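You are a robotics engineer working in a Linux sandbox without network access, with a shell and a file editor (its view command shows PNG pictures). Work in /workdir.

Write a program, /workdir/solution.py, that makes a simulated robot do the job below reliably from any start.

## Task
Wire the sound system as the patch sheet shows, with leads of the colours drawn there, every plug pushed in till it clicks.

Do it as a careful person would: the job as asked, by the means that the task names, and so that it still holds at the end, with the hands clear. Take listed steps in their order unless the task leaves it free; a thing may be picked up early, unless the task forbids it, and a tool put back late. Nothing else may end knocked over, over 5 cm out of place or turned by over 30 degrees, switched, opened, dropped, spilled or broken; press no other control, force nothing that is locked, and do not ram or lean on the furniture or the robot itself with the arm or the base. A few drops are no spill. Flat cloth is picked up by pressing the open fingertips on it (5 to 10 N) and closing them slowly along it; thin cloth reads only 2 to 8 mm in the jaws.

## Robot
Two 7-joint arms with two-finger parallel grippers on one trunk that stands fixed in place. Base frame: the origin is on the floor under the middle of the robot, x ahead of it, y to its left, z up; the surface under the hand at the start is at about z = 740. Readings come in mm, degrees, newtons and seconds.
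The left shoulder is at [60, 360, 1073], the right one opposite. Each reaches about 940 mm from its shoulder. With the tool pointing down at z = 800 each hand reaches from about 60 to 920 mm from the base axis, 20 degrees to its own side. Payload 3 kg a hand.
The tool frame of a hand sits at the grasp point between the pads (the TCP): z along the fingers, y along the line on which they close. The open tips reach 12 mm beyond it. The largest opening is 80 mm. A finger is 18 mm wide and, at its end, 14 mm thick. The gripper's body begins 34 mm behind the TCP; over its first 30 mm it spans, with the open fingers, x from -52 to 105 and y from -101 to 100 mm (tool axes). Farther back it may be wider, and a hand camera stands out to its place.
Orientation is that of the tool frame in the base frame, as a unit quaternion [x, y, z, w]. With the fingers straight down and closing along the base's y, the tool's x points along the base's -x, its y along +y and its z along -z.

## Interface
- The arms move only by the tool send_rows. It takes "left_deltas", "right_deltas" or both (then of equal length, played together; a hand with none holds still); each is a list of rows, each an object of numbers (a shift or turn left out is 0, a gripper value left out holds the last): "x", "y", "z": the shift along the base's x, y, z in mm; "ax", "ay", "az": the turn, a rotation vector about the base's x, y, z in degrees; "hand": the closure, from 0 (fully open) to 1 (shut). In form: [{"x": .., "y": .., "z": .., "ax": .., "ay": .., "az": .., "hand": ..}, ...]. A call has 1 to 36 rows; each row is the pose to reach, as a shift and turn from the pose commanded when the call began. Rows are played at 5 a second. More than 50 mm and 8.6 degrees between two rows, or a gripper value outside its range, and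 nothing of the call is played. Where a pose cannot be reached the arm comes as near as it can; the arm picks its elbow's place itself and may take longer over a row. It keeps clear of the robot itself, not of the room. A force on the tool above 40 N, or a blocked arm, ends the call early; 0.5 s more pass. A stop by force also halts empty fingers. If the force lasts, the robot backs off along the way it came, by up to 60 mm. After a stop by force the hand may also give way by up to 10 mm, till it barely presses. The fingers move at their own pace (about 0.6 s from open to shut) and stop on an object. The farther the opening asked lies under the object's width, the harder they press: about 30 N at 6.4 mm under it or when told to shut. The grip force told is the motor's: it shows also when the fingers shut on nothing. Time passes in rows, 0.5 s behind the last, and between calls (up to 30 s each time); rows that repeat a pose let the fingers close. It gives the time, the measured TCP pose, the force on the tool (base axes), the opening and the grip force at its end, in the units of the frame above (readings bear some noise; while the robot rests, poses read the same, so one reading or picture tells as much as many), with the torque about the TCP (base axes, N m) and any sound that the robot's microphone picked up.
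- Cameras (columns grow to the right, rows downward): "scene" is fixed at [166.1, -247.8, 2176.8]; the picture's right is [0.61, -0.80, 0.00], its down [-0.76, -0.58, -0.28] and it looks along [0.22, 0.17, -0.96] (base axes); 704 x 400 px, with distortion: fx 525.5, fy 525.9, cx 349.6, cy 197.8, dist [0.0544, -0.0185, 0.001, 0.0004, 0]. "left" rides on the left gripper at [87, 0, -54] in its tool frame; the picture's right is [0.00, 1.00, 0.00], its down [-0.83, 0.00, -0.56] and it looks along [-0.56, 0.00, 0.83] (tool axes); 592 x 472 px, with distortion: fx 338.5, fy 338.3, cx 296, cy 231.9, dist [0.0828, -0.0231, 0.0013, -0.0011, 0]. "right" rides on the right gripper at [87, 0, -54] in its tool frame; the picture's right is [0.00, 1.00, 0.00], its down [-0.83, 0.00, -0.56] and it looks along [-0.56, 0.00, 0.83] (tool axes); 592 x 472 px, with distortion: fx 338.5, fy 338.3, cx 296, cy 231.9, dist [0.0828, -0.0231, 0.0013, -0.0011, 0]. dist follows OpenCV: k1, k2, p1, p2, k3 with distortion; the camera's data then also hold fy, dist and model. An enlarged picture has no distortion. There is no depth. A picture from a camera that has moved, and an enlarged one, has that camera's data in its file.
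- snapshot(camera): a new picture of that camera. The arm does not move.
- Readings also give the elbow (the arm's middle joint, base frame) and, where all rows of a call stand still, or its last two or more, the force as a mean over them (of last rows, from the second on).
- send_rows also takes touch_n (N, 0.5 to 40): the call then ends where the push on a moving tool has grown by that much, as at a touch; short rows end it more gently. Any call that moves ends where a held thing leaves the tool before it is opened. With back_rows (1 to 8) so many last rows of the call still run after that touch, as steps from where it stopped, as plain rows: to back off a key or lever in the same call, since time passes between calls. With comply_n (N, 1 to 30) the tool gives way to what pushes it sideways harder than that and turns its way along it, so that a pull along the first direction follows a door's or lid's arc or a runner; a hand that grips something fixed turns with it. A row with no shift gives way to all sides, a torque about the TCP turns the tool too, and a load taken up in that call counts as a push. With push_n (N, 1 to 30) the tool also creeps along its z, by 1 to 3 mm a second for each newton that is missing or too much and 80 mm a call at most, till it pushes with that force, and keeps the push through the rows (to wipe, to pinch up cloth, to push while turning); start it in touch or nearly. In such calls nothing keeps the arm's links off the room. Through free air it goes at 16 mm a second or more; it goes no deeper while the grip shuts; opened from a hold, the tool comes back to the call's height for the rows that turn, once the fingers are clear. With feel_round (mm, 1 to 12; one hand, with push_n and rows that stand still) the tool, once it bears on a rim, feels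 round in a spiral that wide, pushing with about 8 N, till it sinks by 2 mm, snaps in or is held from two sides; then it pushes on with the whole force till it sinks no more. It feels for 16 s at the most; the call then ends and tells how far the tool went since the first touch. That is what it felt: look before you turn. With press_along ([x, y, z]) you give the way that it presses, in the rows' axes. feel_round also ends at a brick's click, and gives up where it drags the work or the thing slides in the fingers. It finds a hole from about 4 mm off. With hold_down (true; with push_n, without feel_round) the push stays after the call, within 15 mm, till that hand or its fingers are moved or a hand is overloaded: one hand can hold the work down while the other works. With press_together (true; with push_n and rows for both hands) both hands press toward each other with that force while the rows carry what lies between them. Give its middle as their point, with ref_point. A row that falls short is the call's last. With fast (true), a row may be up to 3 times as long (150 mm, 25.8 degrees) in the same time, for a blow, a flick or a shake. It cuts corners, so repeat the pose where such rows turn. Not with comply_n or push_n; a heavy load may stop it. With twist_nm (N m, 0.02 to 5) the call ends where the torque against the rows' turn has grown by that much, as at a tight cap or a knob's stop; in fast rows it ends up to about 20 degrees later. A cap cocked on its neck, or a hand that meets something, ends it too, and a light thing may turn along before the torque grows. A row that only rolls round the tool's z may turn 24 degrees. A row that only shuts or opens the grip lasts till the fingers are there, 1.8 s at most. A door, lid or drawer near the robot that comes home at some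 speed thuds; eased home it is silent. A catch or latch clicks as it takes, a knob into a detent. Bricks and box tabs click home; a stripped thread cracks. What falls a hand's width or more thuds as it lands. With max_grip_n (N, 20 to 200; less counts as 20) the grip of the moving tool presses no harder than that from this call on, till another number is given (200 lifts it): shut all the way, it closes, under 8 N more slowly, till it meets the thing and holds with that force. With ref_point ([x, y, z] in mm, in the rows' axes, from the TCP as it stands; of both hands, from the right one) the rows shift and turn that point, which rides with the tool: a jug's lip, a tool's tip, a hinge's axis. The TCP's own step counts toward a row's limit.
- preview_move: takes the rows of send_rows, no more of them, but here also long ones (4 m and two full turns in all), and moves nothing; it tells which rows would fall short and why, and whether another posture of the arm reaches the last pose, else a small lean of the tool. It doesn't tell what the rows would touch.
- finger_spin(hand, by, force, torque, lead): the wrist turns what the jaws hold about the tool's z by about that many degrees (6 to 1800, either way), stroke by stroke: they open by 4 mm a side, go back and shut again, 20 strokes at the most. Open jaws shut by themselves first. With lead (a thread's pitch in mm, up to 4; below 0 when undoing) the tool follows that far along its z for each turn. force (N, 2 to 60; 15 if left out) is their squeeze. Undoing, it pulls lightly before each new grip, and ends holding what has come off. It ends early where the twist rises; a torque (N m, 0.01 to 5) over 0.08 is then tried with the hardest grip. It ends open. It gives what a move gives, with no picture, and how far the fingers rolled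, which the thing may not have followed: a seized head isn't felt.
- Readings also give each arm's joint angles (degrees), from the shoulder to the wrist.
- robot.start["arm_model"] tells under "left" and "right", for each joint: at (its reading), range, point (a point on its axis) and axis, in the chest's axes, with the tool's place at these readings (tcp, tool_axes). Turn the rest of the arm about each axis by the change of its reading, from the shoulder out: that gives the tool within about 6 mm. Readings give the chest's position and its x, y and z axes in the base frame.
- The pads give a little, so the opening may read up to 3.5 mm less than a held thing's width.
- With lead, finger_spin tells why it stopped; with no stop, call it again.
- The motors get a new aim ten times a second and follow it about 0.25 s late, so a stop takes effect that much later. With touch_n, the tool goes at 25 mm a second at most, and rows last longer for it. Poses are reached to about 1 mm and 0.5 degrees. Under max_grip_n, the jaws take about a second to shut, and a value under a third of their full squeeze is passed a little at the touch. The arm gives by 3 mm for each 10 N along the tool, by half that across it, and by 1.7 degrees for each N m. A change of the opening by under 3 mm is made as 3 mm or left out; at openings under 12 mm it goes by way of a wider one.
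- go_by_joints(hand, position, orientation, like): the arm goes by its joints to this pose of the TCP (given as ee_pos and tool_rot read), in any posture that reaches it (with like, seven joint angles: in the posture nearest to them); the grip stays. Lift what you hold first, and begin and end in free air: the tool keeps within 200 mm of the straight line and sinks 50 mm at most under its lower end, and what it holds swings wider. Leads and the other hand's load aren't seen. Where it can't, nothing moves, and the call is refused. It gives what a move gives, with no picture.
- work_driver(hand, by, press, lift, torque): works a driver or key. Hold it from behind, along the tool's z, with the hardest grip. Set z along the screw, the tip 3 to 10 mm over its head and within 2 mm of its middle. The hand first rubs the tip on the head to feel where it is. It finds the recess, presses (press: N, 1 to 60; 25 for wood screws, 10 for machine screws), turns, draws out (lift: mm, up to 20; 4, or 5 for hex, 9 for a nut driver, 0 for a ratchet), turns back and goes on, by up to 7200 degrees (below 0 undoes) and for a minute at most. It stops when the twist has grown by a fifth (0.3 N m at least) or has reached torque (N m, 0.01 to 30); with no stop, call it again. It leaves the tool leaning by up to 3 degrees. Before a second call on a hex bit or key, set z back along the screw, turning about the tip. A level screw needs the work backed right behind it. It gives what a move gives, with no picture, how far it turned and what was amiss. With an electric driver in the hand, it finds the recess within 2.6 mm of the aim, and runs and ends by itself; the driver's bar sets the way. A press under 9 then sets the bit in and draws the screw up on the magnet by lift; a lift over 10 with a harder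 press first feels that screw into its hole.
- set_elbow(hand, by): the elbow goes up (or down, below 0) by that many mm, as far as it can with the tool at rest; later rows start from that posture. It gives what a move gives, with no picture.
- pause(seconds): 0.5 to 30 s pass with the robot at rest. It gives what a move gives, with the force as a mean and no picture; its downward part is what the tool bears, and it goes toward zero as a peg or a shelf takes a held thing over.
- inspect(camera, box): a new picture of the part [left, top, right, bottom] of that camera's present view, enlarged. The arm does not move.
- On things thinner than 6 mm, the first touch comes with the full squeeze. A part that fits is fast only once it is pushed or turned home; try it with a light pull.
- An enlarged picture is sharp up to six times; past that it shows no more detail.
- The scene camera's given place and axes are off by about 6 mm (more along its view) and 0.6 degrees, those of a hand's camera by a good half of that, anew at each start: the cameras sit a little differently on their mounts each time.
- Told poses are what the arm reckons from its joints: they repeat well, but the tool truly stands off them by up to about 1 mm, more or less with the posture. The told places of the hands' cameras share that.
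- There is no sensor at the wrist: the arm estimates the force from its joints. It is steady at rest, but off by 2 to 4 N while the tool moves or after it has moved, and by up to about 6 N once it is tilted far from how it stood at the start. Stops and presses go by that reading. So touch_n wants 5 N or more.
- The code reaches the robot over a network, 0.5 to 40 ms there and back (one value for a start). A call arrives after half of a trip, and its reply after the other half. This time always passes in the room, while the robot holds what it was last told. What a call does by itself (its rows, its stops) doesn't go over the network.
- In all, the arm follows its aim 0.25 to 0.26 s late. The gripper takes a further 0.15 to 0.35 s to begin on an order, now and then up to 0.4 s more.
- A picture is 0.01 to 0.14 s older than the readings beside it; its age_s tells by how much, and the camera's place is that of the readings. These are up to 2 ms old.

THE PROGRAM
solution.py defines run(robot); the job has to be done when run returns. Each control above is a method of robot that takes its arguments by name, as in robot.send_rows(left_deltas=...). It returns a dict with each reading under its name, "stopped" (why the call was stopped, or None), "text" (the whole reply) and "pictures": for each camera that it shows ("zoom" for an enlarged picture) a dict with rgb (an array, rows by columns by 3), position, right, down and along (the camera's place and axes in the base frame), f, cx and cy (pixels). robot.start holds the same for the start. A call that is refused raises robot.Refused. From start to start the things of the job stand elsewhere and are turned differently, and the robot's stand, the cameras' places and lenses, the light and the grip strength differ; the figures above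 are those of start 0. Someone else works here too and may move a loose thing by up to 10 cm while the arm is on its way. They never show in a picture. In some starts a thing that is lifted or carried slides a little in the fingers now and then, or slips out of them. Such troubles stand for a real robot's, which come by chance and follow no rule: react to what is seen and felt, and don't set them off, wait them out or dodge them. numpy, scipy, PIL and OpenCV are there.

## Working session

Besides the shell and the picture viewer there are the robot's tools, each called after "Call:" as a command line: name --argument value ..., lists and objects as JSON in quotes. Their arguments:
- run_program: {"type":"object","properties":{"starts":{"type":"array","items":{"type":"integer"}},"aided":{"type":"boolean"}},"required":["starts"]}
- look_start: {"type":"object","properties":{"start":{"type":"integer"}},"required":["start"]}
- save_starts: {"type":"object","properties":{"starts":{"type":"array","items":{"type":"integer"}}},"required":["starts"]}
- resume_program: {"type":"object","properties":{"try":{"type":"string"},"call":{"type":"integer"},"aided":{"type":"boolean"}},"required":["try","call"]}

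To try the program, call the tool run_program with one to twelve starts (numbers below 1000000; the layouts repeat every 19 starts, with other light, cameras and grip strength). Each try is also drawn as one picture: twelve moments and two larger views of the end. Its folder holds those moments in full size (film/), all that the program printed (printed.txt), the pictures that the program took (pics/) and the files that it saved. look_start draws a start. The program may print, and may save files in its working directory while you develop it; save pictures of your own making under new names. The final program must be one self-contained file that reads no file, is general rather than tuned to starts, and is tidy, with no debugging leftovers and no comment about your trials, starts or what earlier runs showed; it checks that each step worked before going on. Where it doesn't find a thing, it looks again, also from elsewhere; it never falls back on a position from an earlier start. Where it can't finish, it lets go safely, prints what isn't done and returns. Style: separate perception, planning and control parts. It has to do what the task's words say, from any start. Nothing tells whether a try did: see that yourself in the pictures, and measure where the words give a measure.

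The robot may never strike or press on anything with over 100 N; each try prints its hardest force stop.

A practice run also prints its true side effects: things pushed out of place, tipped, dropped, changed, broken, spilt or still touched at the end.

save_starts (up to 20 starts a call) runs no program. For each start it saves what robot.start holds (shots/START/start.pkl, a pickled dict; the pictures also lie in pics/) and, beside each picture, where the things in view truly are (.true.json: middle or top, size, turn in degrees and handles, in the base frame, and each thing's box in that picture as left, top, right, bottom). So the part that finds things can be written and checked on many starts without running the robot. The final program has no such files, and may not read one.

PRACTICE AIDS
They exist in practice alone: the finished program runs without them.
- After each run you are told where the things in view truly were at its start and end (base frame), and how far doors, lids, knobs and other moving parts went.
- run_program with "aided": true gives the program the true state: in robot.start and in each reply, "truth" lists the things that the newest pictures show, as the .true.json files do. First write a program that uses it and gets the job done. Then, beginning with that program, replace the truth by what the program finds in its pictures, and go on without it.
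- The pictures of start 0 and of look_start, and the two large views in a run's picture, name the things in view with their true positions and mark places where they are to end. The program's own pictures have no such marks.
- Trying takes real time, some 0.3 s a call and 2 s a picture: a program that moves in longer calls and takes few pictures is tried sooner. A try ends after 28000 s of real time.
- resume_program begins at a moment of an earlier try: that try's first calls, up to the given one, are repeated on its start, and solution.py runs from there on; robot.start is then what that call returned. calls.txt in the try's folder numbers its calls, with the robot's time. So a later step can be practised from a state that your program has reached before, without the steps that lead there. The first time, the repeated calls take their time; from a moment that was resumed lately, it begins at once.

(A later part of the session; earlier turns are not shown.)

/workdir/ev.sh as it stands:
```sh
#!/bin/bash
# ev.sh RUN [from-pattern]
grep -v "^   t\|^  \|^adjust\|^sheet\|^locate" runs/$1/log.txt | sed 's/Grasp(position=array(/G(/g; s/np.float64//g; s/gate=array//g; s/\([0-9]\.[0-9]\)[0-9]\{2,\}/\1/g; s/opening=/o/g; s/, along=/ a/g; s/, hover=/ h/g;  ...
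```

Call:
run_program --starts '[108,110,117,118,119,120,121,122,123,124,125,126]'

```text
start 108: the program ran to its end; ended at 1153 s after 528 calls; force stops 0; side effects: none; picture: runs/019_start108/film.png
truly, at the start (base frame, mm): jack lead middle [477.0, 345.0, 743.0]; jack plug middle [617.0, 371.0, 748.0], turned -93.0 degrees; jack plug middle [613.0, 303.0, 748.0], turned -93.0 degrees; jack lead middle [440.0, 169.0, 743.0]; jack plug middle [571.0, 224.0, 748.0], turned -81.0 degrees; jack plug middle [582.0, 157.0, 748.0], turned -81.0 degrees; jack lead middle [444.0, -29.0, 745.0]; jack plug middle [548.0, 69.0, 748.0], turned -60.0 degrees; jack plug middle [582.0, 8.0, 748.0], turned -62.0 degrees; jack lead middle [427.0, -23.0, 746.0]; jack plug middle [571.0, -68.0, 748.0], turned -119.0 degrees; jack plug middle [520.0, -120.0, 748.0], turned -121.0 degrees; jack lead middle [455.0, -232.0, 743.0]; jack plug middle [587.0, -178.0, 748.0], turned -82.0 degrees; jack plug middle [598.0, -245.0, 748.0], turned -82.0 degrees; jack lead middle [359.0, -248.0, 744.0]
truly, at the end (base frame, mm): jack lead middle [548.0, 237.0, 767.0]; jack plug middle [684.0, 300.0, 786.0], turned -90.0 degrees; jack plug middle [684.0, 178.0, 786.0], turned -90.0 degrees; jack lead middle [549.0, 194.0, 764.0]; jack plug middle [684.0, 256.0, 786.0], turned -90.0 degrees; jack plug middle [684.0, 133.0, 786.0], turned -90.0 degrees; jack lead middle [557.0, -62.0, 763.0]; jack plug middle [684.0, 43.0, 786.0], turned -90.0 degrees; jack plug middle [684.0, -169.0, 786.0], turned -91.0 degrees; jack lead middle [556.0, -14.0, 766.0]; jack plug middle [684.0, 88.0, 786.0], turned -90.0 degrees; jack plug middle [684.0, -124.0, 786.0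], turned -90.0 degrees; jack lead middle [584.0, -218.0, 777.0]; jack plug middle [684.0, -47.0, 786.0], turned -90.0 degrees; jack plug middle [676.0, -393.0, 786.0], turned -87.0 degrees; jack lead middle [585.0, -184.0, 772.0]
All leads are wired.
SUMMARY {'STEP': 22, 'SCAN': 20, 'FETCH': 6, 'MISSED': 1, 'PUSH': 13, 'snap': 12, 'RESEAT': 0, 'SNAG': 0, 'TRACK': 1, 'pop': 0, 'thud': 0} real 1958

start 110: the program ran to its end; ended at 794 s after 366 calls; force stops 0; side effects: none; picture: runs/019_start110/film.png
truly, at the start (base frame, mm): jack lead middle [433.0, 254.0, 745.0]; jack plug middle [566.0, 307.0, 748.0], turned -80.0 degrees; jack plug middle [574.0, 238.0, 748.0], turned -82.0 degrees; jack lead middle [393.0, 187.0, 745.0]; jack plug middle [534.0, 184.0, 748.0], turned -106.0 degrees; jack plug middle [519.0, 115.0, 748.0], turned -106.0 degrees; jack lead middle [399.0, 43.0, 743.0]; jack plug middle [541.0, 37.0, 748.0], turned -106.0 degrees; jack plug middle [522.0, -28.0, 748.0], turned -106.0 degrees; jack lead middle [418.0, -119.0, 743.0]; jack plug middle [560.0, -123.0, 748.0], turned -105.0 degrees; jack plug middle [542.0, -189.0, 748.0], turned -105.0 degrees; jack lead middle [393.0, -238.0, 746.0]; jack plug middle [522.0, -226.0, 750.0], turned 103.0 degrees; jack plug middle [517.0, -297.0, 748.0], turned 60.0 degrees; jack lead middle [390.0, -364.0, 743.0]
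truly, at the end (base frame, mm): jack lead middle [499.0, 182.0, 767.0]; jack plug middle [634.0, 250.0, 786.0], turned -90.0 degrees; jack plug middle [634.0, 128.0, 786.0], turned -90.0 degrees; jack lead middle [509.0, 122.0, 766.0]; jack plug middle [634.0, 205.0, 786.0], turned -90.0 degrees; jack plug middle [634.0, 82.0, 786.0], turned -90.0 degrees; jack lead middle [506.0, -67.0, 766.0]; jack plug middle [634.0, 37.0, 786.0], turned -90.0 degrees; jack plug middle [634.0, -175.0, 786.0], turned -90.0 degrees; jack lead middle [506.0, -114.0, 763.0]; jack plug middle [634.0, -8.0, 786.0], turned -90.0 degrees; jack plug middle [634.0, -219.0, 786.0], turned -90.0 degrees; jack lead middle [533.0, -227.0, 776.0]; jack plug middle [620.0, -400.0, 786.0], turned 93.0 degrees; jack plug middle [634.0, -53.0, 786.0], turned 90.0 degrees; jack lead middle [533.0, -271.0, 776.0]
All leads are wired.
SUMMARY {'STEP': 14, 'SCAN': 14, 'FETCH': 2, 'MISSED': 0, 'PUSH': 12, 'snap': 12, 'RESEAT': 0, 'SNAG': 0, 'TRACK': 0, 'pop': 0, 'thud': 0} real 1426

start 117: the program ran to its end; ended at 964 s after 426 calls; force stops 0; side effects: none; picture: runs/019_start117/film.png
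truly, at the start (base frame, mm): jack lead middle [383.0, 365.0, 743.0]; jack plug middle [522.0, 392.0, 748.0], turned -93.0 degrees; jack plug middle [519.0, 324.0, 748.0], turned -93.0 degrees; jack lead middle [351.0, 130.0, 744.0]; jack plug middle [455.0, 226.0, 748.0], turned -61.0 degrees; jack plug middle [489.0, 167.0, 748.0], turned -61.0 degrees; jack lead middle [336.0, 86.0, 744.0]; jack plug middle [476.0, 117.0, 748.0], turned -87.0 degrees; jack plug middle [472.0, 49.0, 748.0], turned -92.0 degrees; jack lead middle [303.0, -105.0, 743.0]; jack plug middle [422.0, -27.0, 748.0], turned -70.0 degrees; jack plug middle [445.0, -91.0, 748.0], turned -70.0 degrees; jack lead middle [385.0, -191.0, 743.0]; jack plug middle [524.0, -161.0, 748.0], turned -92.0 degrees; jack plug middle [522.0, -229.0, 748.0], turned -92.0 degrees; jack lead middle [373.0, -309.0, 743.0]
truly, at the end (base frame, mm): jack lead middle [449.0, 239.0, 765.0]; jack plug middle [584.0, 300.0, 786.0], turned -90.0 degrees; jack plug middle [584.0, 178.0, 786.0], turned -90.0 degrees; jack lead middle [449.0, 189.0, 764.0]; jack plug middle [584.0, 255.0, 786.0], turned -90.0 degrees; jack plug middle [584.0, 133.0, 786.0], turned -90.0 degrees; jack lead middle [457.0, -62.0, 762.0]; jack plug middle [584.0, 43.0, 786.0], turned -90.0 degrees; jack plug middle [584.0, -170.0, 786.0], turned -90.0 degrees; jack lead middle [512.0, -58.0, 770.0]; jack plug middle [584.0, -125.0, 787.0], turned -90.0 degrees; jack plug middle [584.0, 87.0, 786.0], turned -90.0 degrees; jack lead middle [475.0, -168.0, 771.0]; jack plug middle [584.0, -2.0, 786.0], turned -90.0 degrees; jack plug middle [565.0, -340.0, 786.0], turned -91.0 degrees; jack lead middle [475.0, -213.0, 773.0]
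All leads are wired.
SUMMARY {'STEP': 17, 'SCAN': 20, 'FETCH': 5, 'MISSED': 0, 'PUSH': 12, 'snap': 12, 'RESEAT': 0, 'SNAG': 0, 'TRACK': 0, 'pop': 0, 'thud': 0} real 1664

start 118: the program ran to its end; ended at 1610 s after 691 calls; force stops 0; side effects: none; picture: runs/019_start118/film.png
truly, at the start (base frame, mm): jack lead middle [389.0, 439.0, 743.0]; jack plug middle [531.0, 428.0, 748.0], turned -108.0 degrees; jack plug middle [510.0, 363.0, 748.0], turned -108.0 degrees; jack lead middle [358.0, 330.0, 743.0]; jack plug middle [491.0, 279.0, 748.0], turned -125.0 degrees; jack plug middle [452.0, 223.0, 748.0], turned -125.0 degrees; jack lead middle [337.0, 137.0, 745.0]; jack plug middle [477.0, 134.0, 748.0], turned -104.0 degrees; jack plug middle [465.0, 71.0, 748.0], turned -107.0 degrees; jack lead middle [396.0, 46.0, 743.0]; jack plug middle [529.0, -2.0, 748.0], turned -124.0 degrees; jack plug middle [494.0, -59.0, 748.0], turned -125.0 degrees; jack lead middle [339.0, -202.0, 745.0]; jack plug middle [452.0, -131.0, 748.0], turned -76.0 degrees; jack plug middle [492.0, -206.0, 748.0], turned -82.0 degrees; jack lead middle [315.0, -233.0, 744.0]
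truly, at the end (base frame, mm): jack lead middle [449.0, 287.0, 765.0]; jack plug middle [584.0, 350.0, 786.0], turned -90.0 degrees; jack plug middle [584.0, 224.0, 786.0], turned -90.0 degrees; jack lead middle [449.0, 244.0, 764.0]; jack plug middle [584.0, 305.0, 786.0], turned -90.0 degrees; jack plug middle [584.0, 179.0, 786.0], turned -90.0 degrees; jack lead middle [456.0, 28.0, 764.0]; jack plug middle [584.0, 134.0, 786.0], turned -90.0 degrees; jack plug middle [584.0, -75.0, 786.0], turned -90.0 degrees; jack lead middle [456.0, -13.0, 762.0]; jack plug middle [584.0, 89.0, 786.0], turned -90.0 degrees; jack plug middle [584.0, -120.0, 786.0], turned -90.0 degrees; jack lead middle [484.0, -122.0, 772.0]; jack plug middle [584.0, 43.0, 786.0], turned -89.0 degrees; jack plug middle [583.0, -289.0, 786.0], turned -91.0 degrees; jack lead middle [486.0, -168.0, 769.0]
All leads are wired.
SUMMARY {'STEP': 24, 'SCAN': 69, 'FETCH': 10, 'MISSED': 0, 'PUSH': 14, 'snap': 13, 'RESEAT': 1, 'SNAG': 1, 'TRACK': 0, 'pop': 1, 'thud': 0} real 2877

start 119: the program ran to its end; ended at 775 s after 349 calls; force stops 0; side effects: none; picture: runs/019_start119/film.png
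truly, at the start (base frame, mm): jack lead middle [391.0, 347.0, 743.0]; jack plug middle [508.0, 427.0, 748.0], turned -69.0 degrees; jack plug middle [532.0, 364.0, 748.0], turned -69.0 degrees; jack lead middle [439.0, 210.0, 743.0]; jack plug middle [552.0, 298.0, 748.0], turned -66.0 degrees; jack plug middle [578.0, 236.0, 748.0], turned -65.0 degrees; jack lead middle [414.0, 60.0, 747.0]; jack plug middle [532.0, 137.0, 748.0], turned 131.0 degrees; jack plug middle [539.0, 82.0, 750.0], turned 89.0 degrees; jack lead middle [433.0, -5.0, 743.0]; jack plug middle [570.0, 33.0, 748.0], turned -86.0 degrees; jack plug middle [573.0, -35.0, 748.0], turned -93.0 degrees; jack lead middle [364.0, -131.0, 743.0]; jack plug middle [495.0, -86.0, 748.0], turned -85.0 degrees; jack plug middle [508.0, -157.0, 748.0], turned -89.0 degrees; jack lead middle [345.0, -244.0, 743.0]
truly, at the end (base frame, mm): jack lead middle [500.0, 306.0, 766.0]; jack plug middle [634.0, 359.0, 787.0], turned -90.0 degrees; jack plug middle [634.0, 232.0, 786.0], turned -90.0 degrees; jack lead middle [501.0, 324.0, 764.0]; jack plug middle [634.0, 404.0, 786.0], turned -90.0 degrees; jack plug middle [634.0, 277.0, 786.0], turned -90.0 degrees; jack lead middle [509.0, 49.0, 767.0]; jack plug middle [634.0, -69.0, 786.0], turned 89.0 degrees; jack plug middle [634.0, 142.0, 786.0], turned 90.0 degrees; jack lead middle [507.0, 72.0, 766.0]; jack plug middle [634.0, 187.0, 786.0], turned -90.0 degrees; jack plug middle [634.0, -25.0, 786.0], turned -90.0 degrees; jack lead middle [556.0, -75.0, 785.0]; jack plug middle [630.0, -249.0, 786.0], turned -93.0 degrees; jack plug middle [634.0, 97.0, 786.0], turned -89.0 degrees; jack lead middle [538.0, -120.0, 785.0]
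All leads are wired.
SUMMARY {'STEP': 12, 'SCAN': 24, 'FETCH': 0, 'MISSED': 0, 'PUSH': 12, 'snap': 12, 'RESEAT': 0, 'SNAG': 0, 'TRACK': 2, 'pop': 0, 'thud': 0} real 1400

start 120: the program ran to its end; ended at 810 s after 378 calls; force stops 0; side effects: none; picture: runs/019_start120/film.png
truly, at the start (base frame, mm): jack lead middle [284.0, 192.0, 743.0]; jack plug middle [424.0, 217.0, 748.0], turned -94.0 degrees; jack plug middle [420.0, 149.0, 748.0], turned -94.0 degrees; jack lead middle [393.0, 94.0, 743.0]; jack plug middle [529.0, 135.0, 748.0], turned -84.0 degrees; jack plug middle [533.0, 74.0, 748.0], turned -85.0 degrees; jack lead middle [365.0, 30.0, 745.0]; jack plug middle [511.0, 7.0, 748.0], turned -105.0 degrees; jack plug middle [477.0, -44.0, 748.0], turned -108.0 degrees; jack lead middle [329.0, -99.0, 743.0]; jack plug middle [472.0, -101.0, 748.0], turned -105.0 degrees; jack plug middle [454.0, -167.0, 748.0], turned -105.0 degrees; jack lead middle [332.0, -258.0, 743.0]; jack plug middle [474.0, -242.0, 748.0], turned -98.0 degrees; jack plug middle [464.0, -310.0, 748.0], turned -98.0 degrees; jack lead middle [363.0, -379.0, 743.0]
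truly, at the end (base frame, mm): jack lead middle [449.0, 197.0, 764.0]; jack plug middle [584.0, 259.0, 786.0], turned -90.0 degrees; jack plug middle [584.0, 128.0, 786.0], turned -90.0 degrees; jack lead middle [449.0, 146.0, 765.0]; jack plug middle [584.0, 214.0, 786.0], turned -90.0 degrees; jack plug middle [584.0, 83.0, 786.0], turned -90.0 degrees; jack lead middle [457.0, -113.0, 763.0]; jack plug middle [584.0, -7.0, 786.0], turned -90.0 degrees; jack plug middle [584.0, -219.0, 786.0], turned -91.0 degrees; jack lead middle [456.0, -69.0, 764.0]; jack plug middle [584.0, 38.0, 786.0], turned -90.0 degrees; jack plug middle [584.0, -174.0, 786.0], turned -90.0 degrees; jack lead middle [484.0, -221.0, 774.0]; jack plug middle [584.0, -52.0, 786.0], turned -90.0 degrees; jack plug middle [583.0, -390.0, 787.0], turned -90.0 degrees; jack lead middle [484.0, -266.0, 772.0]
All leads are wired.
SUMMARY {'STEP': 14, 'SCAN': 16, 'FETCH': 2, 'MISSED': 0, 'PUSH': 12, 'snap': 12, 'RESEAT': 0, 'SNAG': 0, 'TRACK': 2, 'pop': 0, 'thud': 0} real 1435

start 121: the program ran to its end; ended at 774 s after 349 calls; force stops 0; side effects: none; picture: runs/019_start121/film.png
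truly, at the start (base frame, mm): jack lead middle [327.0, 319.0, 743.0]; jack plug middle [469.0, 306.0, 748.0], turned -109.0 degrees; jack plug middle [447.0, 242.0, 748.0], turned -109.0 degrees; jack lead middle [348.0, 88.0, 745.0]; jack plug middle [467.0, 170.0, 748.0], turned -66.0 degrees; jack plug middle [484.0, 113.0, 748.0], turned -66.0 degrees; jack lead middle [375.0, 18.0, 745.0]; jack plug middle [514.0, 52.0, 748.0], turned -86.0 degrees; jack plug middle [513.0, -4.0, 748.0], turned -88.0 degrees; jack lead middle [377.0, -118.0, 743.0]; jack plug middle [517.0, -91.0, 748.0], turned -93.0 degrees; jack plug middle [514.0, -159.0, 748.0], turned -93.0 degrees; jack lead middle [304.0, -318.0, 743.0]; jack plug middle [418.0, -232.0, 748.0], turned -67.0 degrees; jack plug middle [445.0, -294.0, 748.0], turned -67.0 degrees; jack lead middle [339.0, -418.0, 743.0]
truly, at the end (base frame, mm): jack lead middle [524.0, 104.0, 788.0]; jack plug middle [584.0, 250.0, 786.0], turned -89.0 degrees; jack plug middle [584.0, 127.0, 787.0], turned -89.0 degrees; jack lead middle [449.0, 145.0, 763.0]; jack plug middle [584.0, 205.0, 786.0], turned -90.0 degrees; jack plug middle [584.0, 83.0, 786.0], turned -90.0 degrees; jack lead middle [460.0, -96.0, 763.0]; jack plug middle [584.0, -7.0, 787.0], turned -91.0 degrees; jack plug middle [584.0, -219.0, 786.0], turned -91.0 degrees; jack lead middle [458.0, -77.0, 762.0]; jack plug middle [584.0, 38.0, 786.0], turned -90.0 degrees; jack plug middle [584.0, -174.0, 786.0], turned -90.0 degrees; jack lead middle [510.0, -222.0, 784.0]; jack plug middle [583.0, -390.0, 786.0], turned -91.0 degrees; jack plug middle [584.0, -53.0, 787.0], turned -89.0 degrees; jack lead middle [485.0, -266.0, 772.0]
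All leads are wired.
SUMMARY {'STEP': 12, 'SCAN': 12, 'FETCH': 0, 'MISSED': 0, 'PUSH': 12, 'snap': 12, 'RESEAT': 1, 'SNAG': 0, 'TRACK': 0, 'pop': 0, 'thud': 0} real 1462

start 122: the program ran to its end; ended at 697 s after 330 calls; force stops 0; side effects: none; picture: runs/019_start122/film.png
truly, at the start (base frame, mm): jack lead middle [319.0, 366.0, 743.0]; jack plug middle [452.0, 315.0, 748.0], turned -125.0 degrees; jack plug middle [413.0, 259.0, 748.0], turned -125.0 degrees; jack lead middle [356.0, 156.0, 743.0]; jack plug middle [494.0, 189.0, 748.0], turned -90.0 degrees; jack plug middle [494.0, 121.0, 748.0], turned -90.0 degrees; jack lead middle [381.0, 43.0, 743.0]; jack plug middle [522.0, 64.0, 748.0], turned -95.0 degrees; jack plug middle [516.0, -4.0, 748.0], turned -95.0 degrees; jack lead middle [376.0, -80.0, 743.0]; jack plug middle [518.0, -72.0, 748.0], turned -101.0 degrees; jack plug middle [505.0, -139.0, 748.0], turned -101.0 degrees; jack lead middle [336.0, -179.0, 743.0]; jack plug middle [476.0, -202.0, 748.0], turned -113.0 degrees; jack plug middle [450.0, -264.0, 748.0], turned -113.0 degrees; jack lead middle [344.0, -406.0, 743.0]
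truly, at the end (base frame, mm): jack lead middle [446.0, 231.0, 765.0]; jack plug middle [577.0, 304.0, 786.0], turned -84.0 degrees; jack plug middle [584.0, 177.0, 786.0], turned -90.0 degrees; jack lead middle [448.0, 190.0, 764.0]; jack plug middle [581.0, 259.0, 786.0], turned -85.0 degrees; jack plug middle [584.0, 132.0, 786.0], turned -90.0 degrees; jack lead middle [457.0, -53.0, 765.0]; jack plug middle [584.0, 42.0, 786.0], turned -90.0 degrees; jack plug middle [584.0, -170.0, 786.0], turned -90.0 degrees; jack lead middle [458.0, -31.0, 765.0]; jack plug middle [584.0, 87.0, 786.0], turned -89.0 degrees; jack plug middle [584.0, -125.0, 786.0], turned -90.0 degrees; jack lead middle [483.0, -171.0, 774.0]; jack plug middle [584.0, -3.0, 786.0], turned -89.0 degrees; jack plug middle [583.0, -340.0, 787.0], turned -91.0 degrees; jack lead middle [484.0, -217.0, 772.0]
All leads are wired.
SUMMARY {'STEP': 12, 'SCAN': 12, 'FETCH': 0, 'MISSED': 0, 'PUSH': 12, 'snap': 12, 'RESEAT': 0, 'SNAG': 0, 'TRACK': 2, 'pop': 0, 'thud': 0} real 1264

start 123: the program ran to its end; ended at 747 s after 355 calls; force stops 0; side effects: none; picture: runs/019_start123/film.png
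truly, at the start (base frame, mm): jack lead middle [483.0, 349.0, 743.0]; jack plug middle [622.0, 384.0, 748.0], turned -89.0 degrees; jack plug middle [622.0, 316.0, 748.0], turned -89.0 degrees; jack lead middle [478.0, 151.0, 743.0]; jack plug middle [604.0, 216.0, 748.0], turned -77.0 degrees; jack plug middle [621.0, 149.0, 748.0], turned -78.0 degrees; jack lead middle [458.0, 94.0, 746.0]; jack plug middle [605.0, 89.0, 748.0], turned -99.0 degrees; jack plug middle [578.0, 30.0, 748.0], turned -103.0 degrees; jack lead middle [462.0, -29.0, 743.0]; jack plug middle [604.0, -38.0, 748.0], turned -107.0 degrees; jack plug middle [584.0, -103.0, 748.0], turned -107.0 degrees; jack lead middle [455.0, -268.0, 745.0]; jack plug middle [593.0, -212.0, 748.0], turned -79.0 degrees; jack plug middle [589.0, -279.0, 748.0], turned -79.0 degrees; jack lead middle [441.0, -348.0, 745.0]
truly, at the end (base frame, mm): jack lead middle [549.0, 241.0, 765.0]; jack plug middle [684.0, 307.0, 786.0], turned -90.0 degrees; jack plug middle [684.0, 178.0, 786.0], turned -90.0 degrees; jack lead middle [549.0, 197.0, 764.0]; jack plug middle [684.0, 263.0, 786.0], turned -90.0 degrees; jack plug middle [684.0, 133.0, 786.0], turned -90.0 degrees; jack lead middle [556.0, -15.0, 765.0]; jack plug middle [684.0, 87.0, 786.0], turned -90.0 degrees; jack plug middle [684.0, -124.0, 786.0], turned -91.0 degrees; jack lead middle [557.0, -64.0, 763.0]; jack plug middle [684.0, 42.0, 786.0], turned -90.0 degrees; jack plug middle [684.0, -169.0, 786.0], turned -90.0 degrees; jack lead middle [584.0, -172.0, 772.0]; jack plug middle [684.0, -3.0, 786.0], turned -90.0 degrees; jack plug middle [683.0, -340.0, 786.0], turned -90.0 degrees; jack lead middle [589.0, -213.0, 775.0]
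All leads are wired.
SUMMARY {'STEP': 13, 'SCAN': 17, 'FETCH': 1, 'MISSED': 0, 'PUSH': 12, 'snap': 12, 'RESEAT': 0, 'SNAG': 0, 'TRACK': 1, 'pop': 0, 'thud': 0} real 1321

start 124: the program ran to its end; ended at 714 s after 334 calls; force stops 0; side effects: none; picture: runs/019_start124/film.png
truly, at the start (base frame, mm): jack lead middle [292.0, 436.0, 743.0]; jack plug middle [424.0, 491.0, 748.0], turned -81.0 degrees; jack plug middle [434.0, 424.0, 748.0], turned -81.0 degrees; jack lead middle [344.0, 298.0, 743.0]; jack plug middle [478.0, 351.0, 748.0], turned -82.0 degrees; jack plug middle [484.0, 287.0, 748.0], turned -81.0 degrees; jack lead middle [364.0, 211.0, 743.0]; jack plug middle [502.0, 240.0, 748.0], turned -91.0 degrees; jack plug middle [503.0, 176.0, 748.0], turned -92.0 degrees; jack lead middle [355.0, 104.0, 743.0]; jack plug middle [495.0, 76.0, 748.0], turned -115.0 degrees; jack plug middle [466.0, 15.0, 748.0], turned -115.0 degrees; jack lead middle [359.0, -69.0, 745.0]; jack plug middle [506.0, -49.0, 748.0], turned -95.0 degrees; jack plug middle [488.0, -114.0, 748.0], turned -94.0 degrees; jack lead middle [320.0, -147.0, 745.0]
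truly, at the end (base frame, mm): jack lead middle [449.0, 358.0, 766.0]; jack plug middle [583.0, 415.0, 787.0], turned -88.0 degrees; jack plug middle [584.0, 283.0, 786.0], turned -90.0 degrees; jack lead middle [450.0, 375.0, 764.0]; jack plug middle [581.0, 460.0, 786.0], turned -88.0 degrees; jack plug middle [584.0, 328.0, 786.0], turned -90.0 degrees; jack lead middle [457.0, 98.0, 765.0]; jack plug middle [584.0, 193.0, 786.0], turned -90.0 degrees; jack plug middle [584.0, -19.0, 786.0], turned -91.0 degrees; jack lead middle [458.0, 120.0, 765.0]; jack plug middle [584.0, 238.0, 786.0], turned -90.0 degrees; jack plug middle [584.0, 25.0, 786.0], turned -90.0 degrees; jack lead middle [484.0, -21.0, 773.0]; jack plug middle [584.0, 147.0, 786.0], turned -89.0 degrees; jack plug middle [584.0, -190.0, 786.0], turned -90.0 degrees; jack lead middle [485.0, -65.0, 771.0]
All leads are wired.
SUMMARY {'STEP': 12, 'SCAN': 16, 'FETCH': 0, 'MISSED': 0, 'PUSH': 12, 'snap': 12, 'RESEAT': 0, 'SNAG': 0, 'TRACK': 0, 'pop': 0, 'thud': 0} real 1364

start 125: the program ran to its end; ended at 592 s after 283 calls; force stops 0; side effects: pa yellow lead is still touched; picture: runs/019_start125/film.png
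truly, at the start (base frame, mm): jack lead middle [495.0, 441.0, 743.0]; jack plug middle [627.0, 387.0, 748.0], turned -126.0 degrees; jack plug middle [588.0, 332.0, 748.0], turned -126.0 degrees; jack lead middle [442.0, 204.0, 743.0]; jack plug middle [578.0, 247.0, 748.0], turned -86.0 degrees; jack plug middle [582.0, 179.0, 748.0], turned -86.0 degrees; jack lead middle [489.0, 108.0, 743.0]; jack plug middle [632.0, 108.0, 748.0], turned -104.0 degrees; jack plug middle [615.0, 42.0, 748.0], turned -104.0 degrees; jack lead middle [489.0, -88.0, 743.0]; jack plug middle [614.0, -19.0, 748.0], turned -75.0 degrees; jack plug middle [632.0, -85.0, 748.0], turned -75.0 degrees; jack lead middle [454.0, -328.0, 743.0]; jack plug middle [544.0, -217.0, 748.0], turned -53.0 degrees; jack plug middle [585.0, -271.0, 748.0], turned -53.0 degrees; jack lead middle [486.0, -451.0, 743.0]
truly, at the end (base frame, mm): jack lead middle [544.0, 238.0, 765.0]; jack plug middle [684.0, 300.0, 786.0], turned -90.0 degrees; jack plug middle [673.0, 172.0, 786.0], turned -88.0 degrees; jack lead middle [545.0, 193.0, 764.0]; jack plug middle [684.0, 255.0, 786.0], turned -90.0 degrees; jack plug middle [674.0, 127.0, 786.0], turned -88.0 degrees; jack lead middle [559.0, -75.0, 807.0]; jack plug middle [616.0, 90.0, 748.0], turned -76.0 degrees; jack plug middle [684.0, -169.0, 786.0], turned -91.0 degrees; jack lead middle [561.0, -10.0, 828.0]; jack plug middle [675.0, 82.0, 787.0], turned -87.0 degrees; jack plug middle [684.0, -124.0, 787.0], turned -91.0 degrees; jack lead middle [454.0, -328.0, 743.0]; jack plug middle [544.0, -217.0, 748.0], turned -53.0 degrees; jack plug middle [585.0, -271.0, 748.0], turned -53.0 degrees; jack lead middle [486.0, -451.0, 743.0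]
Not done: a cord hangs on the right hand, which stays where it is; socket 4 of unit 2 has no plug; socket 5 of unit 2 has no plug; socket 6 of unit 2 has no plug; socket 2 of unit 4 has no plug; socket 3 of unit 4 has no plug
SUMMARY {'STEP': 11, 'SCAN': 11, 'FETCH': 4, 'MISSED': 0, 'PUSH': 7, 'snap': 7, 'RESEAT': 0, 'SNAG': 5, 'TRACK': 1, 'pop': 0, 'thud': 0} real 1033

start 126: the program ran to its end; ended at 801 s after 378 calls; force stops 0; side effects: none; picture: runs/019_start126/film.png
truly, at the start (base frame, mm): jack lead middle [383.0, 409.0, 743.0]; jack plug middle [525.0, 407.0, 748.0], turned -105.0 degrees; jack plug middle [508.0, 341.0, 748.0], turned -105.0 degrees; jack lead middle [337.0, 174.0, 743.0]; jack plug middle [478.0, 195.0, 748.0], turned -95.0 degrees; jack plug middle [472.0, 128.0, 748.0], turned -95.0 degrees; jack lead middle [348.0, 40.0, 743.0]; jack plug middle [487.0, 68.0, 748.0], turned -93.0 degrees; jack plug middle [484.0, 0.0, 748.0], turned -93.0 degrees; jack lead middle [346.0, -139.0, 743.0]; jack plug middle [474.0, -77.0, 748.0], turned -78.0 degrees; jack plug middle [488.0, -144.0, 748.0], turned -78.0 degrees; jack lead middle [363.0, -307.0, 743.0]; jack plug middle [466.0, -208.0, 748.0], turned -59.0 degrees; jack plug middle [500.0, -268.0, 748.0], turned -60.0 degrees; jack lead middle [308.0, -384.0, 745.0]
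truly, at the end (base frame, mm): jack lead middle [452.0, 233.0, 766.0]; jack plug middle [584.0, 300.0, 786.0], turned -90.0 degrees; jack plug middle [584.0, 178.0, 786.0], turned -90.0 degrees; jack lead middle [449.0, 193.0, 764.0]; jack plug middle [584.0, 255.0, 786.0], turned -90.0 degrees; jack plug middle [584.0, 133.0, 786.0], turned -90.0 degrees; jack lead middle [457.0, -18.0, 763.0]; jack plug middle [584.0, 88.0, 786.0], turned -90.0 degrees; jack plug middle [584.0, -125.0, 786.0], turned -90.0 degrees; jack lead middle [457.0, -63.0, 764.0]; jack plug middle [584.0, 43.0, 786.0], turned -90.0 degrees; jack plug middle [584.0, -170.0, 786.0], turned -90.0 degrees; jack lead middle [484.0, -171.0, 772.0]; jack plug middle [584.0, -3.0, 786.0], turned -89.0 degrees; jack plug middle [584.0, -340.0, 786.0], turned -90.0 degrees; jack lead middle [488.0, -218.0, 782.0]
All leads are wired.
SUMMARY {'STEP': 14, 'SCAN': 14, 'FETCH': 2, 'MISSED': 0, 'PUSH': 12, 'snap': 12, 'RESEAT': 0, 'SNAG': 0, 'TRACK': 0, 'pop': 0, 'thud': 0} real 1393
```

```bash
cd /workdir && cp -r src src_v5 && ./ev.sh 019_start125 220 | tail -50; cat src/y_arm.py
```

```text
SCAN 10 0 [(1, 0)] [(693, 165, 0, 1.0), (626, 380, 36, 1.76)] -> [([0, 1], 3.6, 440)] 20.0
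STEP 0 (0, 1) left [626. 380. 746.] 36 0.13 stuck 0
CLOSE 11 []
GRASP 0 True [0.2 0.7 0. ] 1 1.74 -7 G([622.43, 378.04, 754.5 ] y29.8 t12, o28 a-5 h0.0, ([0., 0., 0.]))
PUSH (0, 1) True True [1.  0.9 0.3] [-0.    2.1   0.36]
SCAN 13 1 [] [(621, -89, 17, 1.76), (603, -24, 15, 1.74), (604, 42, -14, 1.72), (619, 108, -16, 1.53)] -> [([1, 0], 2.7, 420), ([3, 2], 2.7, 416)] 20.0
STEP 1 (2, 0) right [621. -89. 746.] 17 0.34 stuck 0
CLOSE 14 []
GRASP 0 True [0.5 1.4 0. ] -2 1.77 0 G([619.79, -88.62, 754.5 ] y15.1 t12, o28 a-2 h0.0, ([0., 0., 0.]))
PUSH (2, 0) True True [2.2 1.1 0.4] [0.   0.57 0.2 ]
SCAN 16 1 [(2, 0)] [(694, -138, 0, 1.0), (609, -17, 24, 1.79), (621, 110, -14, 1.79), (604, 44, -14, 1.76)] -> [([1, 0], 3.4, 436), ([2, 3], 2.7, 420)] 20.0
STEP 1 (1, 2) left [609. -17. 746.] 24 0.45 stuck 0
CLOSE 17 []
GRASP 0 True [ 0.8 -0.8  0. ] -1 1.77 0 G([607.58, -18.86, 754.5 ] y23.1 t12, o28 a-2 h0.0, ([0., 0., 0.]))
PUSH (1, 2) True True [ 0.7 -0.6  0.1] [-0.    1.82  0.43]
SCAN 19 1 [] [(621, 109, -15, 1.79), (605, 43, -13, 1.73)] -> [([0, 1], 2.9, 420)] 20.0
STEP 1 (2, 1) right [605.  43. 746.] -13 0.58 stuck 0
CLOSE 20 []
GRASP 0 True [0.2 0.6 0. ] 0 1.76 0 G([603.28,  44.06, 754.5 ] y-13.2 t12, o28 a-2 h0.0, ([0., 0., 0.]))
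PUSH (2, 1) True True [4.2 0.3 0.3] [0.   0.7  0.35]
SCAN 22 1 [(2, 1)] [(693, -184, 0, 1.0), (635, 109, 42, 1.52)] -> [([0, 1], 2.0, 428)] 20.0
STEP 1 (1, 3) left [635. 109. 746.] 42 0.45 stuck 0
CLOSE 23 []
GRASP inf True [-0.2 -2.6  0. ] 0 1.56 None None
FETCH (G([582.83,  58.47, 774.  ] y42.3 t4.0, o14.0 a-61.0 h0.0, ([0., 0., 0.])), 'to', array([483.,  38., 757.]), 'lift', 50, 'cost', 24, 'turn', 0, array([505.,  56.]))
SCAN 24 1 [(2, 1)] [(693, -184, 0, 1.0), (635, 109, 44, 1.41)] -> [([1, 0], 2.7, 432)] 20.0
STEP 1 (1, 3) left [635. 109. 746.] 44 0.45 stuck 1
CLOSE 25 []
GRASP inf True [ 0.1 -3.5  0. ] -2 1.6 None None
FETCH (G([587.88,  64.21, 780.  ] y37.5 t4.0, o14.0 a-53.0 h0.0, ([0., 0., 0.])), 'to', array([488.,  24., 757.]), 'lift', 36, 'cost', 74, 'turn', 0, array([505.,  37.]))
TRACK 1 (array([-3., -1.,  0.]), (0.75))
SEATS {(1, 2): [1.5, -2.0], (2, 0): [-1.7, 1.0], (2, 1): [0.0, 0.0]}
SCAN 28 1 [(2, 1)] [(694, -184, 0, 1.0), (635, 109, 43, 1.39)] -> [([1, 0], 2.6, 432)] 20.0
STEP 1 (1, 3) left [635. 109. 746.] 43 0.45 stuck 2
CLOSE 29 []
GRASP inf True [-0.4 -4.   0. ] -1 1.56 None None
FETCH (G([588.17,  64.35, 779.5 ] y37.5 t4.0, o14.0 a-53.0 h0.0, ([0., 0., 0.])), 'to', array([488.,  24., 757.]), 'lift', 50, 'cost', 76, 'turn', 0, array([505.,  37.]))
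UNWIND left [-9.2, 40.0, 62.1, 82.2, -16.0, 93.9, 52.5] [24.5, 25.3, 13.1, 82.9, 9.3, 92.3, 36.2] 537.9 [ 0.4 -0.1 -0. ]
SCAN 30 1 [(2, 1)] [(694, -184, 0, 1.0), (635, 107, 45, 1.3)] -> [([0, 1], 3.4, 432)] 20.0
STEP 1 (1, 3) left [635. 107. 746.] 45 0.45 stuck 3
CLOSE 31 []
GRASP inf True [-0.3 -1.3  0. ] -2 1.45 None None
FETCH (G([559.12,  36.98, 754.5 ] y39.6 t4.0, o14.0 a-101.0 h0.0, ([0., 0., 0.])), 'to', array([439.,  17., 757.]), 'lift', 10, 'cost', 81, 'turn', 0, array([498.,  60.]))
SNAG [470.5  22.9 854.1] [6.9, 2.9, -3.4]
SNAG [473.2  58.9 856.2] [4.9, -1.7, -1.4]
SNAG [473.7 -18.4 861.9] [6.5, 6.2, -3.5]
SNAG [475.2   4.2 871.8] [7.9, -0.6, -3.2]
SNAG [474.9  -5.2 873.9] [7.1, 3.0, -4.8]
Not done: a cord hangs on the right hand, which stays where it is; socket 4 of unit 2 has no plug; socket 5 of unit 2 has no plug; socket 6 of unit 2 has no plug; socket 2 of unit 4 has no plug; socket 3 of unit 4 has no
SUMMARY {'STEP': 11, 'SCAN': 11, 'FETCH': 4, 'MISSED': 0, 'PUSH': 7, 'snap': 7, 'RESEAT': 0, 'SNAG': 5, 'TRACK': 1, 'pop': 0, 'thud': 0} real 1033
# ----------------------------------------------------------------------------------------------
# Control: the arms
# ----------------------------------------------------------------------------------------------

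class Snagged(Exception):
    """A hand can't be moved without towing something."""


class Arms:
    """Moves the hands along straight lines and keeps the newest readings."""
    MAX_ROWS = 36
    GIVE = 0.37               # of the arm, in mm for each newton
    OUT_OF_CORDS = TABLE_Z + 255.0      # no cord that is plugged at both ends reaches the fingers here
    EASY_POSTURE = [10.0, 0.0, 0.0, 130.0, 0.0, 70.0, 15.0]

    def __init__(self, robot):
        self.robot = robot
        self.reading = robot.start
        self.aim = {hand: self.pose(hand) for hand in HANDS}
        self.mount = {hand: np.zeros(6) for hand in HANDS}

    def pose(self, hand):
        return Pose(np.array(self.reading[hand + "_ee_pos"], float),
                    Rotation.from_quat(self.reading[hand + "_tool_rot"]))

    def opening(self, hand):
        return self.reading[hand + "_gripper_width"]

    def look(self, hand, box=None):
        if box is None:
            reply = self.robot.snapshot(camera=hand)
            self.truth = reply.get("truth")  #D
            return View(reply["pictures"][hand], self.mount[hand])
        return View(self.robot.inspect(camera=hand, box=box)["pictures"]["zoom"], self.mount[hand])

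    def _steps(self, hand, poses, stride):
        steps, last = [], self.aim[hand]
        for pose in poses:
            shift = pose.position - last.position
            turn = (pose.rotation * last.rotation.inv()).as_rotvec()
            count = int(np.ceil(max(np.linalg.norm(shift) / stride, np.degrees(np.linalg.norm(turn)) / 8.0, 1)))
            steps += [Pose(last.position + shift * k / count, Rotation.from_rotvec(turn * k / count) * last.rotation)
                      for k in range(1, count + 1)]
            last = pose
        return steps

    def _rows(self, hand, steps, opening):
        rows = []
        for step in steps:
            shift = step.position - self.aim[hand].position
            turn = (step.rotation * self.aim[hand].rotation.inv()).as_rotvec(degrees=True)
            rows.append({k: float(v) for k, v in zip(("x", "y", "z", "ax", "ay", "az"), (*shift, *turn))})
            if opening is not None:
                rows[-1]["hand"] = float(np.clip(1 - opening / FULL_OPENING, 0, 1))
        return rows

    def follow(self, paths, opening=None, stride=46.0, rest=0, **options):
        """Takes each named hand through its poses. Returns whether nothing stopped them."""
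        steps = {hand: self._steps(hand, poses, stride) for hand, poses in paths.items()}
        count = max(map(len, steps.values())) + rest
        steps = {hand: path + path[-1:] * (count - len(path)) for hand, path in steps.items()}
        for first in range(0, count, self.MAX_ROWS):
            parts = {hand: path[first:first + self.MAX_ROWS] for hand, path in steps.items()}
            rows = {hand + "_deltas": self._rows(hand, part, opening) for hand, part in parts.items()}
            self.reading = self.robot.send_rows(**rows, **options)
            DBG.move(self, parts, options)  #D
            for hand, part in parts.items():
                self._update_aim(hand, part[-1], self.reading["stopped"] or "push_n" in options)
            if self.reading["stopped"]:
                return False
        return True

    def _update_aim(self, hand, asked, changed):
        """Keeps track of the commanded pose, from which rows count. Under load the hand stands off it."""
        reached, force = self.pose(hand), np.array(self.reading[hand + "_force"], float)
        load = np.linalg.norm(force)
        if changed or np.linalg.norm(reached.position - asked.position) > 1.5 + 1.6 * self.GIVE * load:
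            asked = reached.shifted(-self.GIVE * force * (load > 6.0))
        self.aim[hand] = asked

    def move(self, hand, *poses, **options):
        return self.follow({hand: poses or [self.aim[hand]]}, **options)

    def unwind(self, hand):
        """Turns the first and third joints back once they have drifted apart. The hand must be in free air."""
        angles, aim = self.reading[hand + "_joint angles"], self.aim[hand]
        if abs(angles[0] - angles[2]) > 60:
            with contextlib.suppress(self.robot.Refused):
                self.reading = self.robot.go_by_joints(hand=hand, position=aim.position.tolist(),
                                                       orientation=aim.rotation.as_quat().tolist(), like=self.EASY_POSTURE)
                self._update_aim(hand, aim, False)
            print('UNWIND', hand, angles, self.reading[hand + "_joint angles"], self.reading["t"], (self.pose(hand).position - aim.position).round(1))  #D

    def press(self, hand, way, force, sway=0.0, **options):
        """Presses along a level direction, circling by sway meanwhile. Returns whether something clicked."""
        here = self.aim[hand]
        ring = [here.shifted(sway * (np.cos(angle) * UP + np.sin(angle) * np.cross(UP, way)))
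                for angle in np.linspace(0, 2 * np.pi, 9) if sway]
        self.move(hand, *ring, here, rest=3, push_n=force, press_along=[float(v) for v in way], **options)
        return self.heard("snap") or self.heard("click")

    def heard(self, sound):
        return sound in str(self.reading.get("heard"))

    def come_down(self, hand, pose, opening=None):
        """Lowers the hand to a pose, gently at the end. Returns whether it got there."""
        height = self.aim[hand].position[2] - pose.position[2]
        if height < 50 or self.move(hand, pose.shifted(50 * UP), opening=opening):
            self.move(hand, *(pose.shifted(rest * UP) for rest in (4.0, 2.0, 1.0, 0.0)), opening=opening, stride=5.0,
                      touch_n=9.0)
        return self.pose(hand).position[2] - pose.position[2] < 3.0

    def grip(self, hand):
        self.move(hand, opening=0.0)
        return self.opening(hand)

    def rise(self, hand, z):
        self.move(hand, self.aim[hand].shifted(max(z - self.aim[hand].position[2], 0.0) * UP))

    def withdraw(self, hand, opening, way, lean):
        """Opens the fingers a little and draws them out slowly, up and leaning against way, so that any cord slides off.

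        Once over the things they open wider, lest a plug is caught between them.
        """
        self.move(hand, self.pose(hand), opening=opening)
        slow, out = dict(stride=10.0, touch_n=7.0), UP - lean * way
        self.move(hand, self.aim[hand].shifted(60 * out), **slow)
        for aside in (40.0, -80.0, 110.0, -140.0, 70.0):
            rest = max(self.OUT_OF_CORDS - self.aim[hand].position[2], 0.0)
            if self.move(hand, self.aim[hand].shifted(rest * out), opening=max(opening, 50.0), **slow):
                return
            print('SNAG', self.pose(hand).position, self.reading[hand + "_force"])  #D
            self.move(hand, self.aim[hand].shifted(aside * np.cross(UP, way) - 10 * UP), **slow)
        raise Snagged(f"a cord hangs on the {hand} hand")
```

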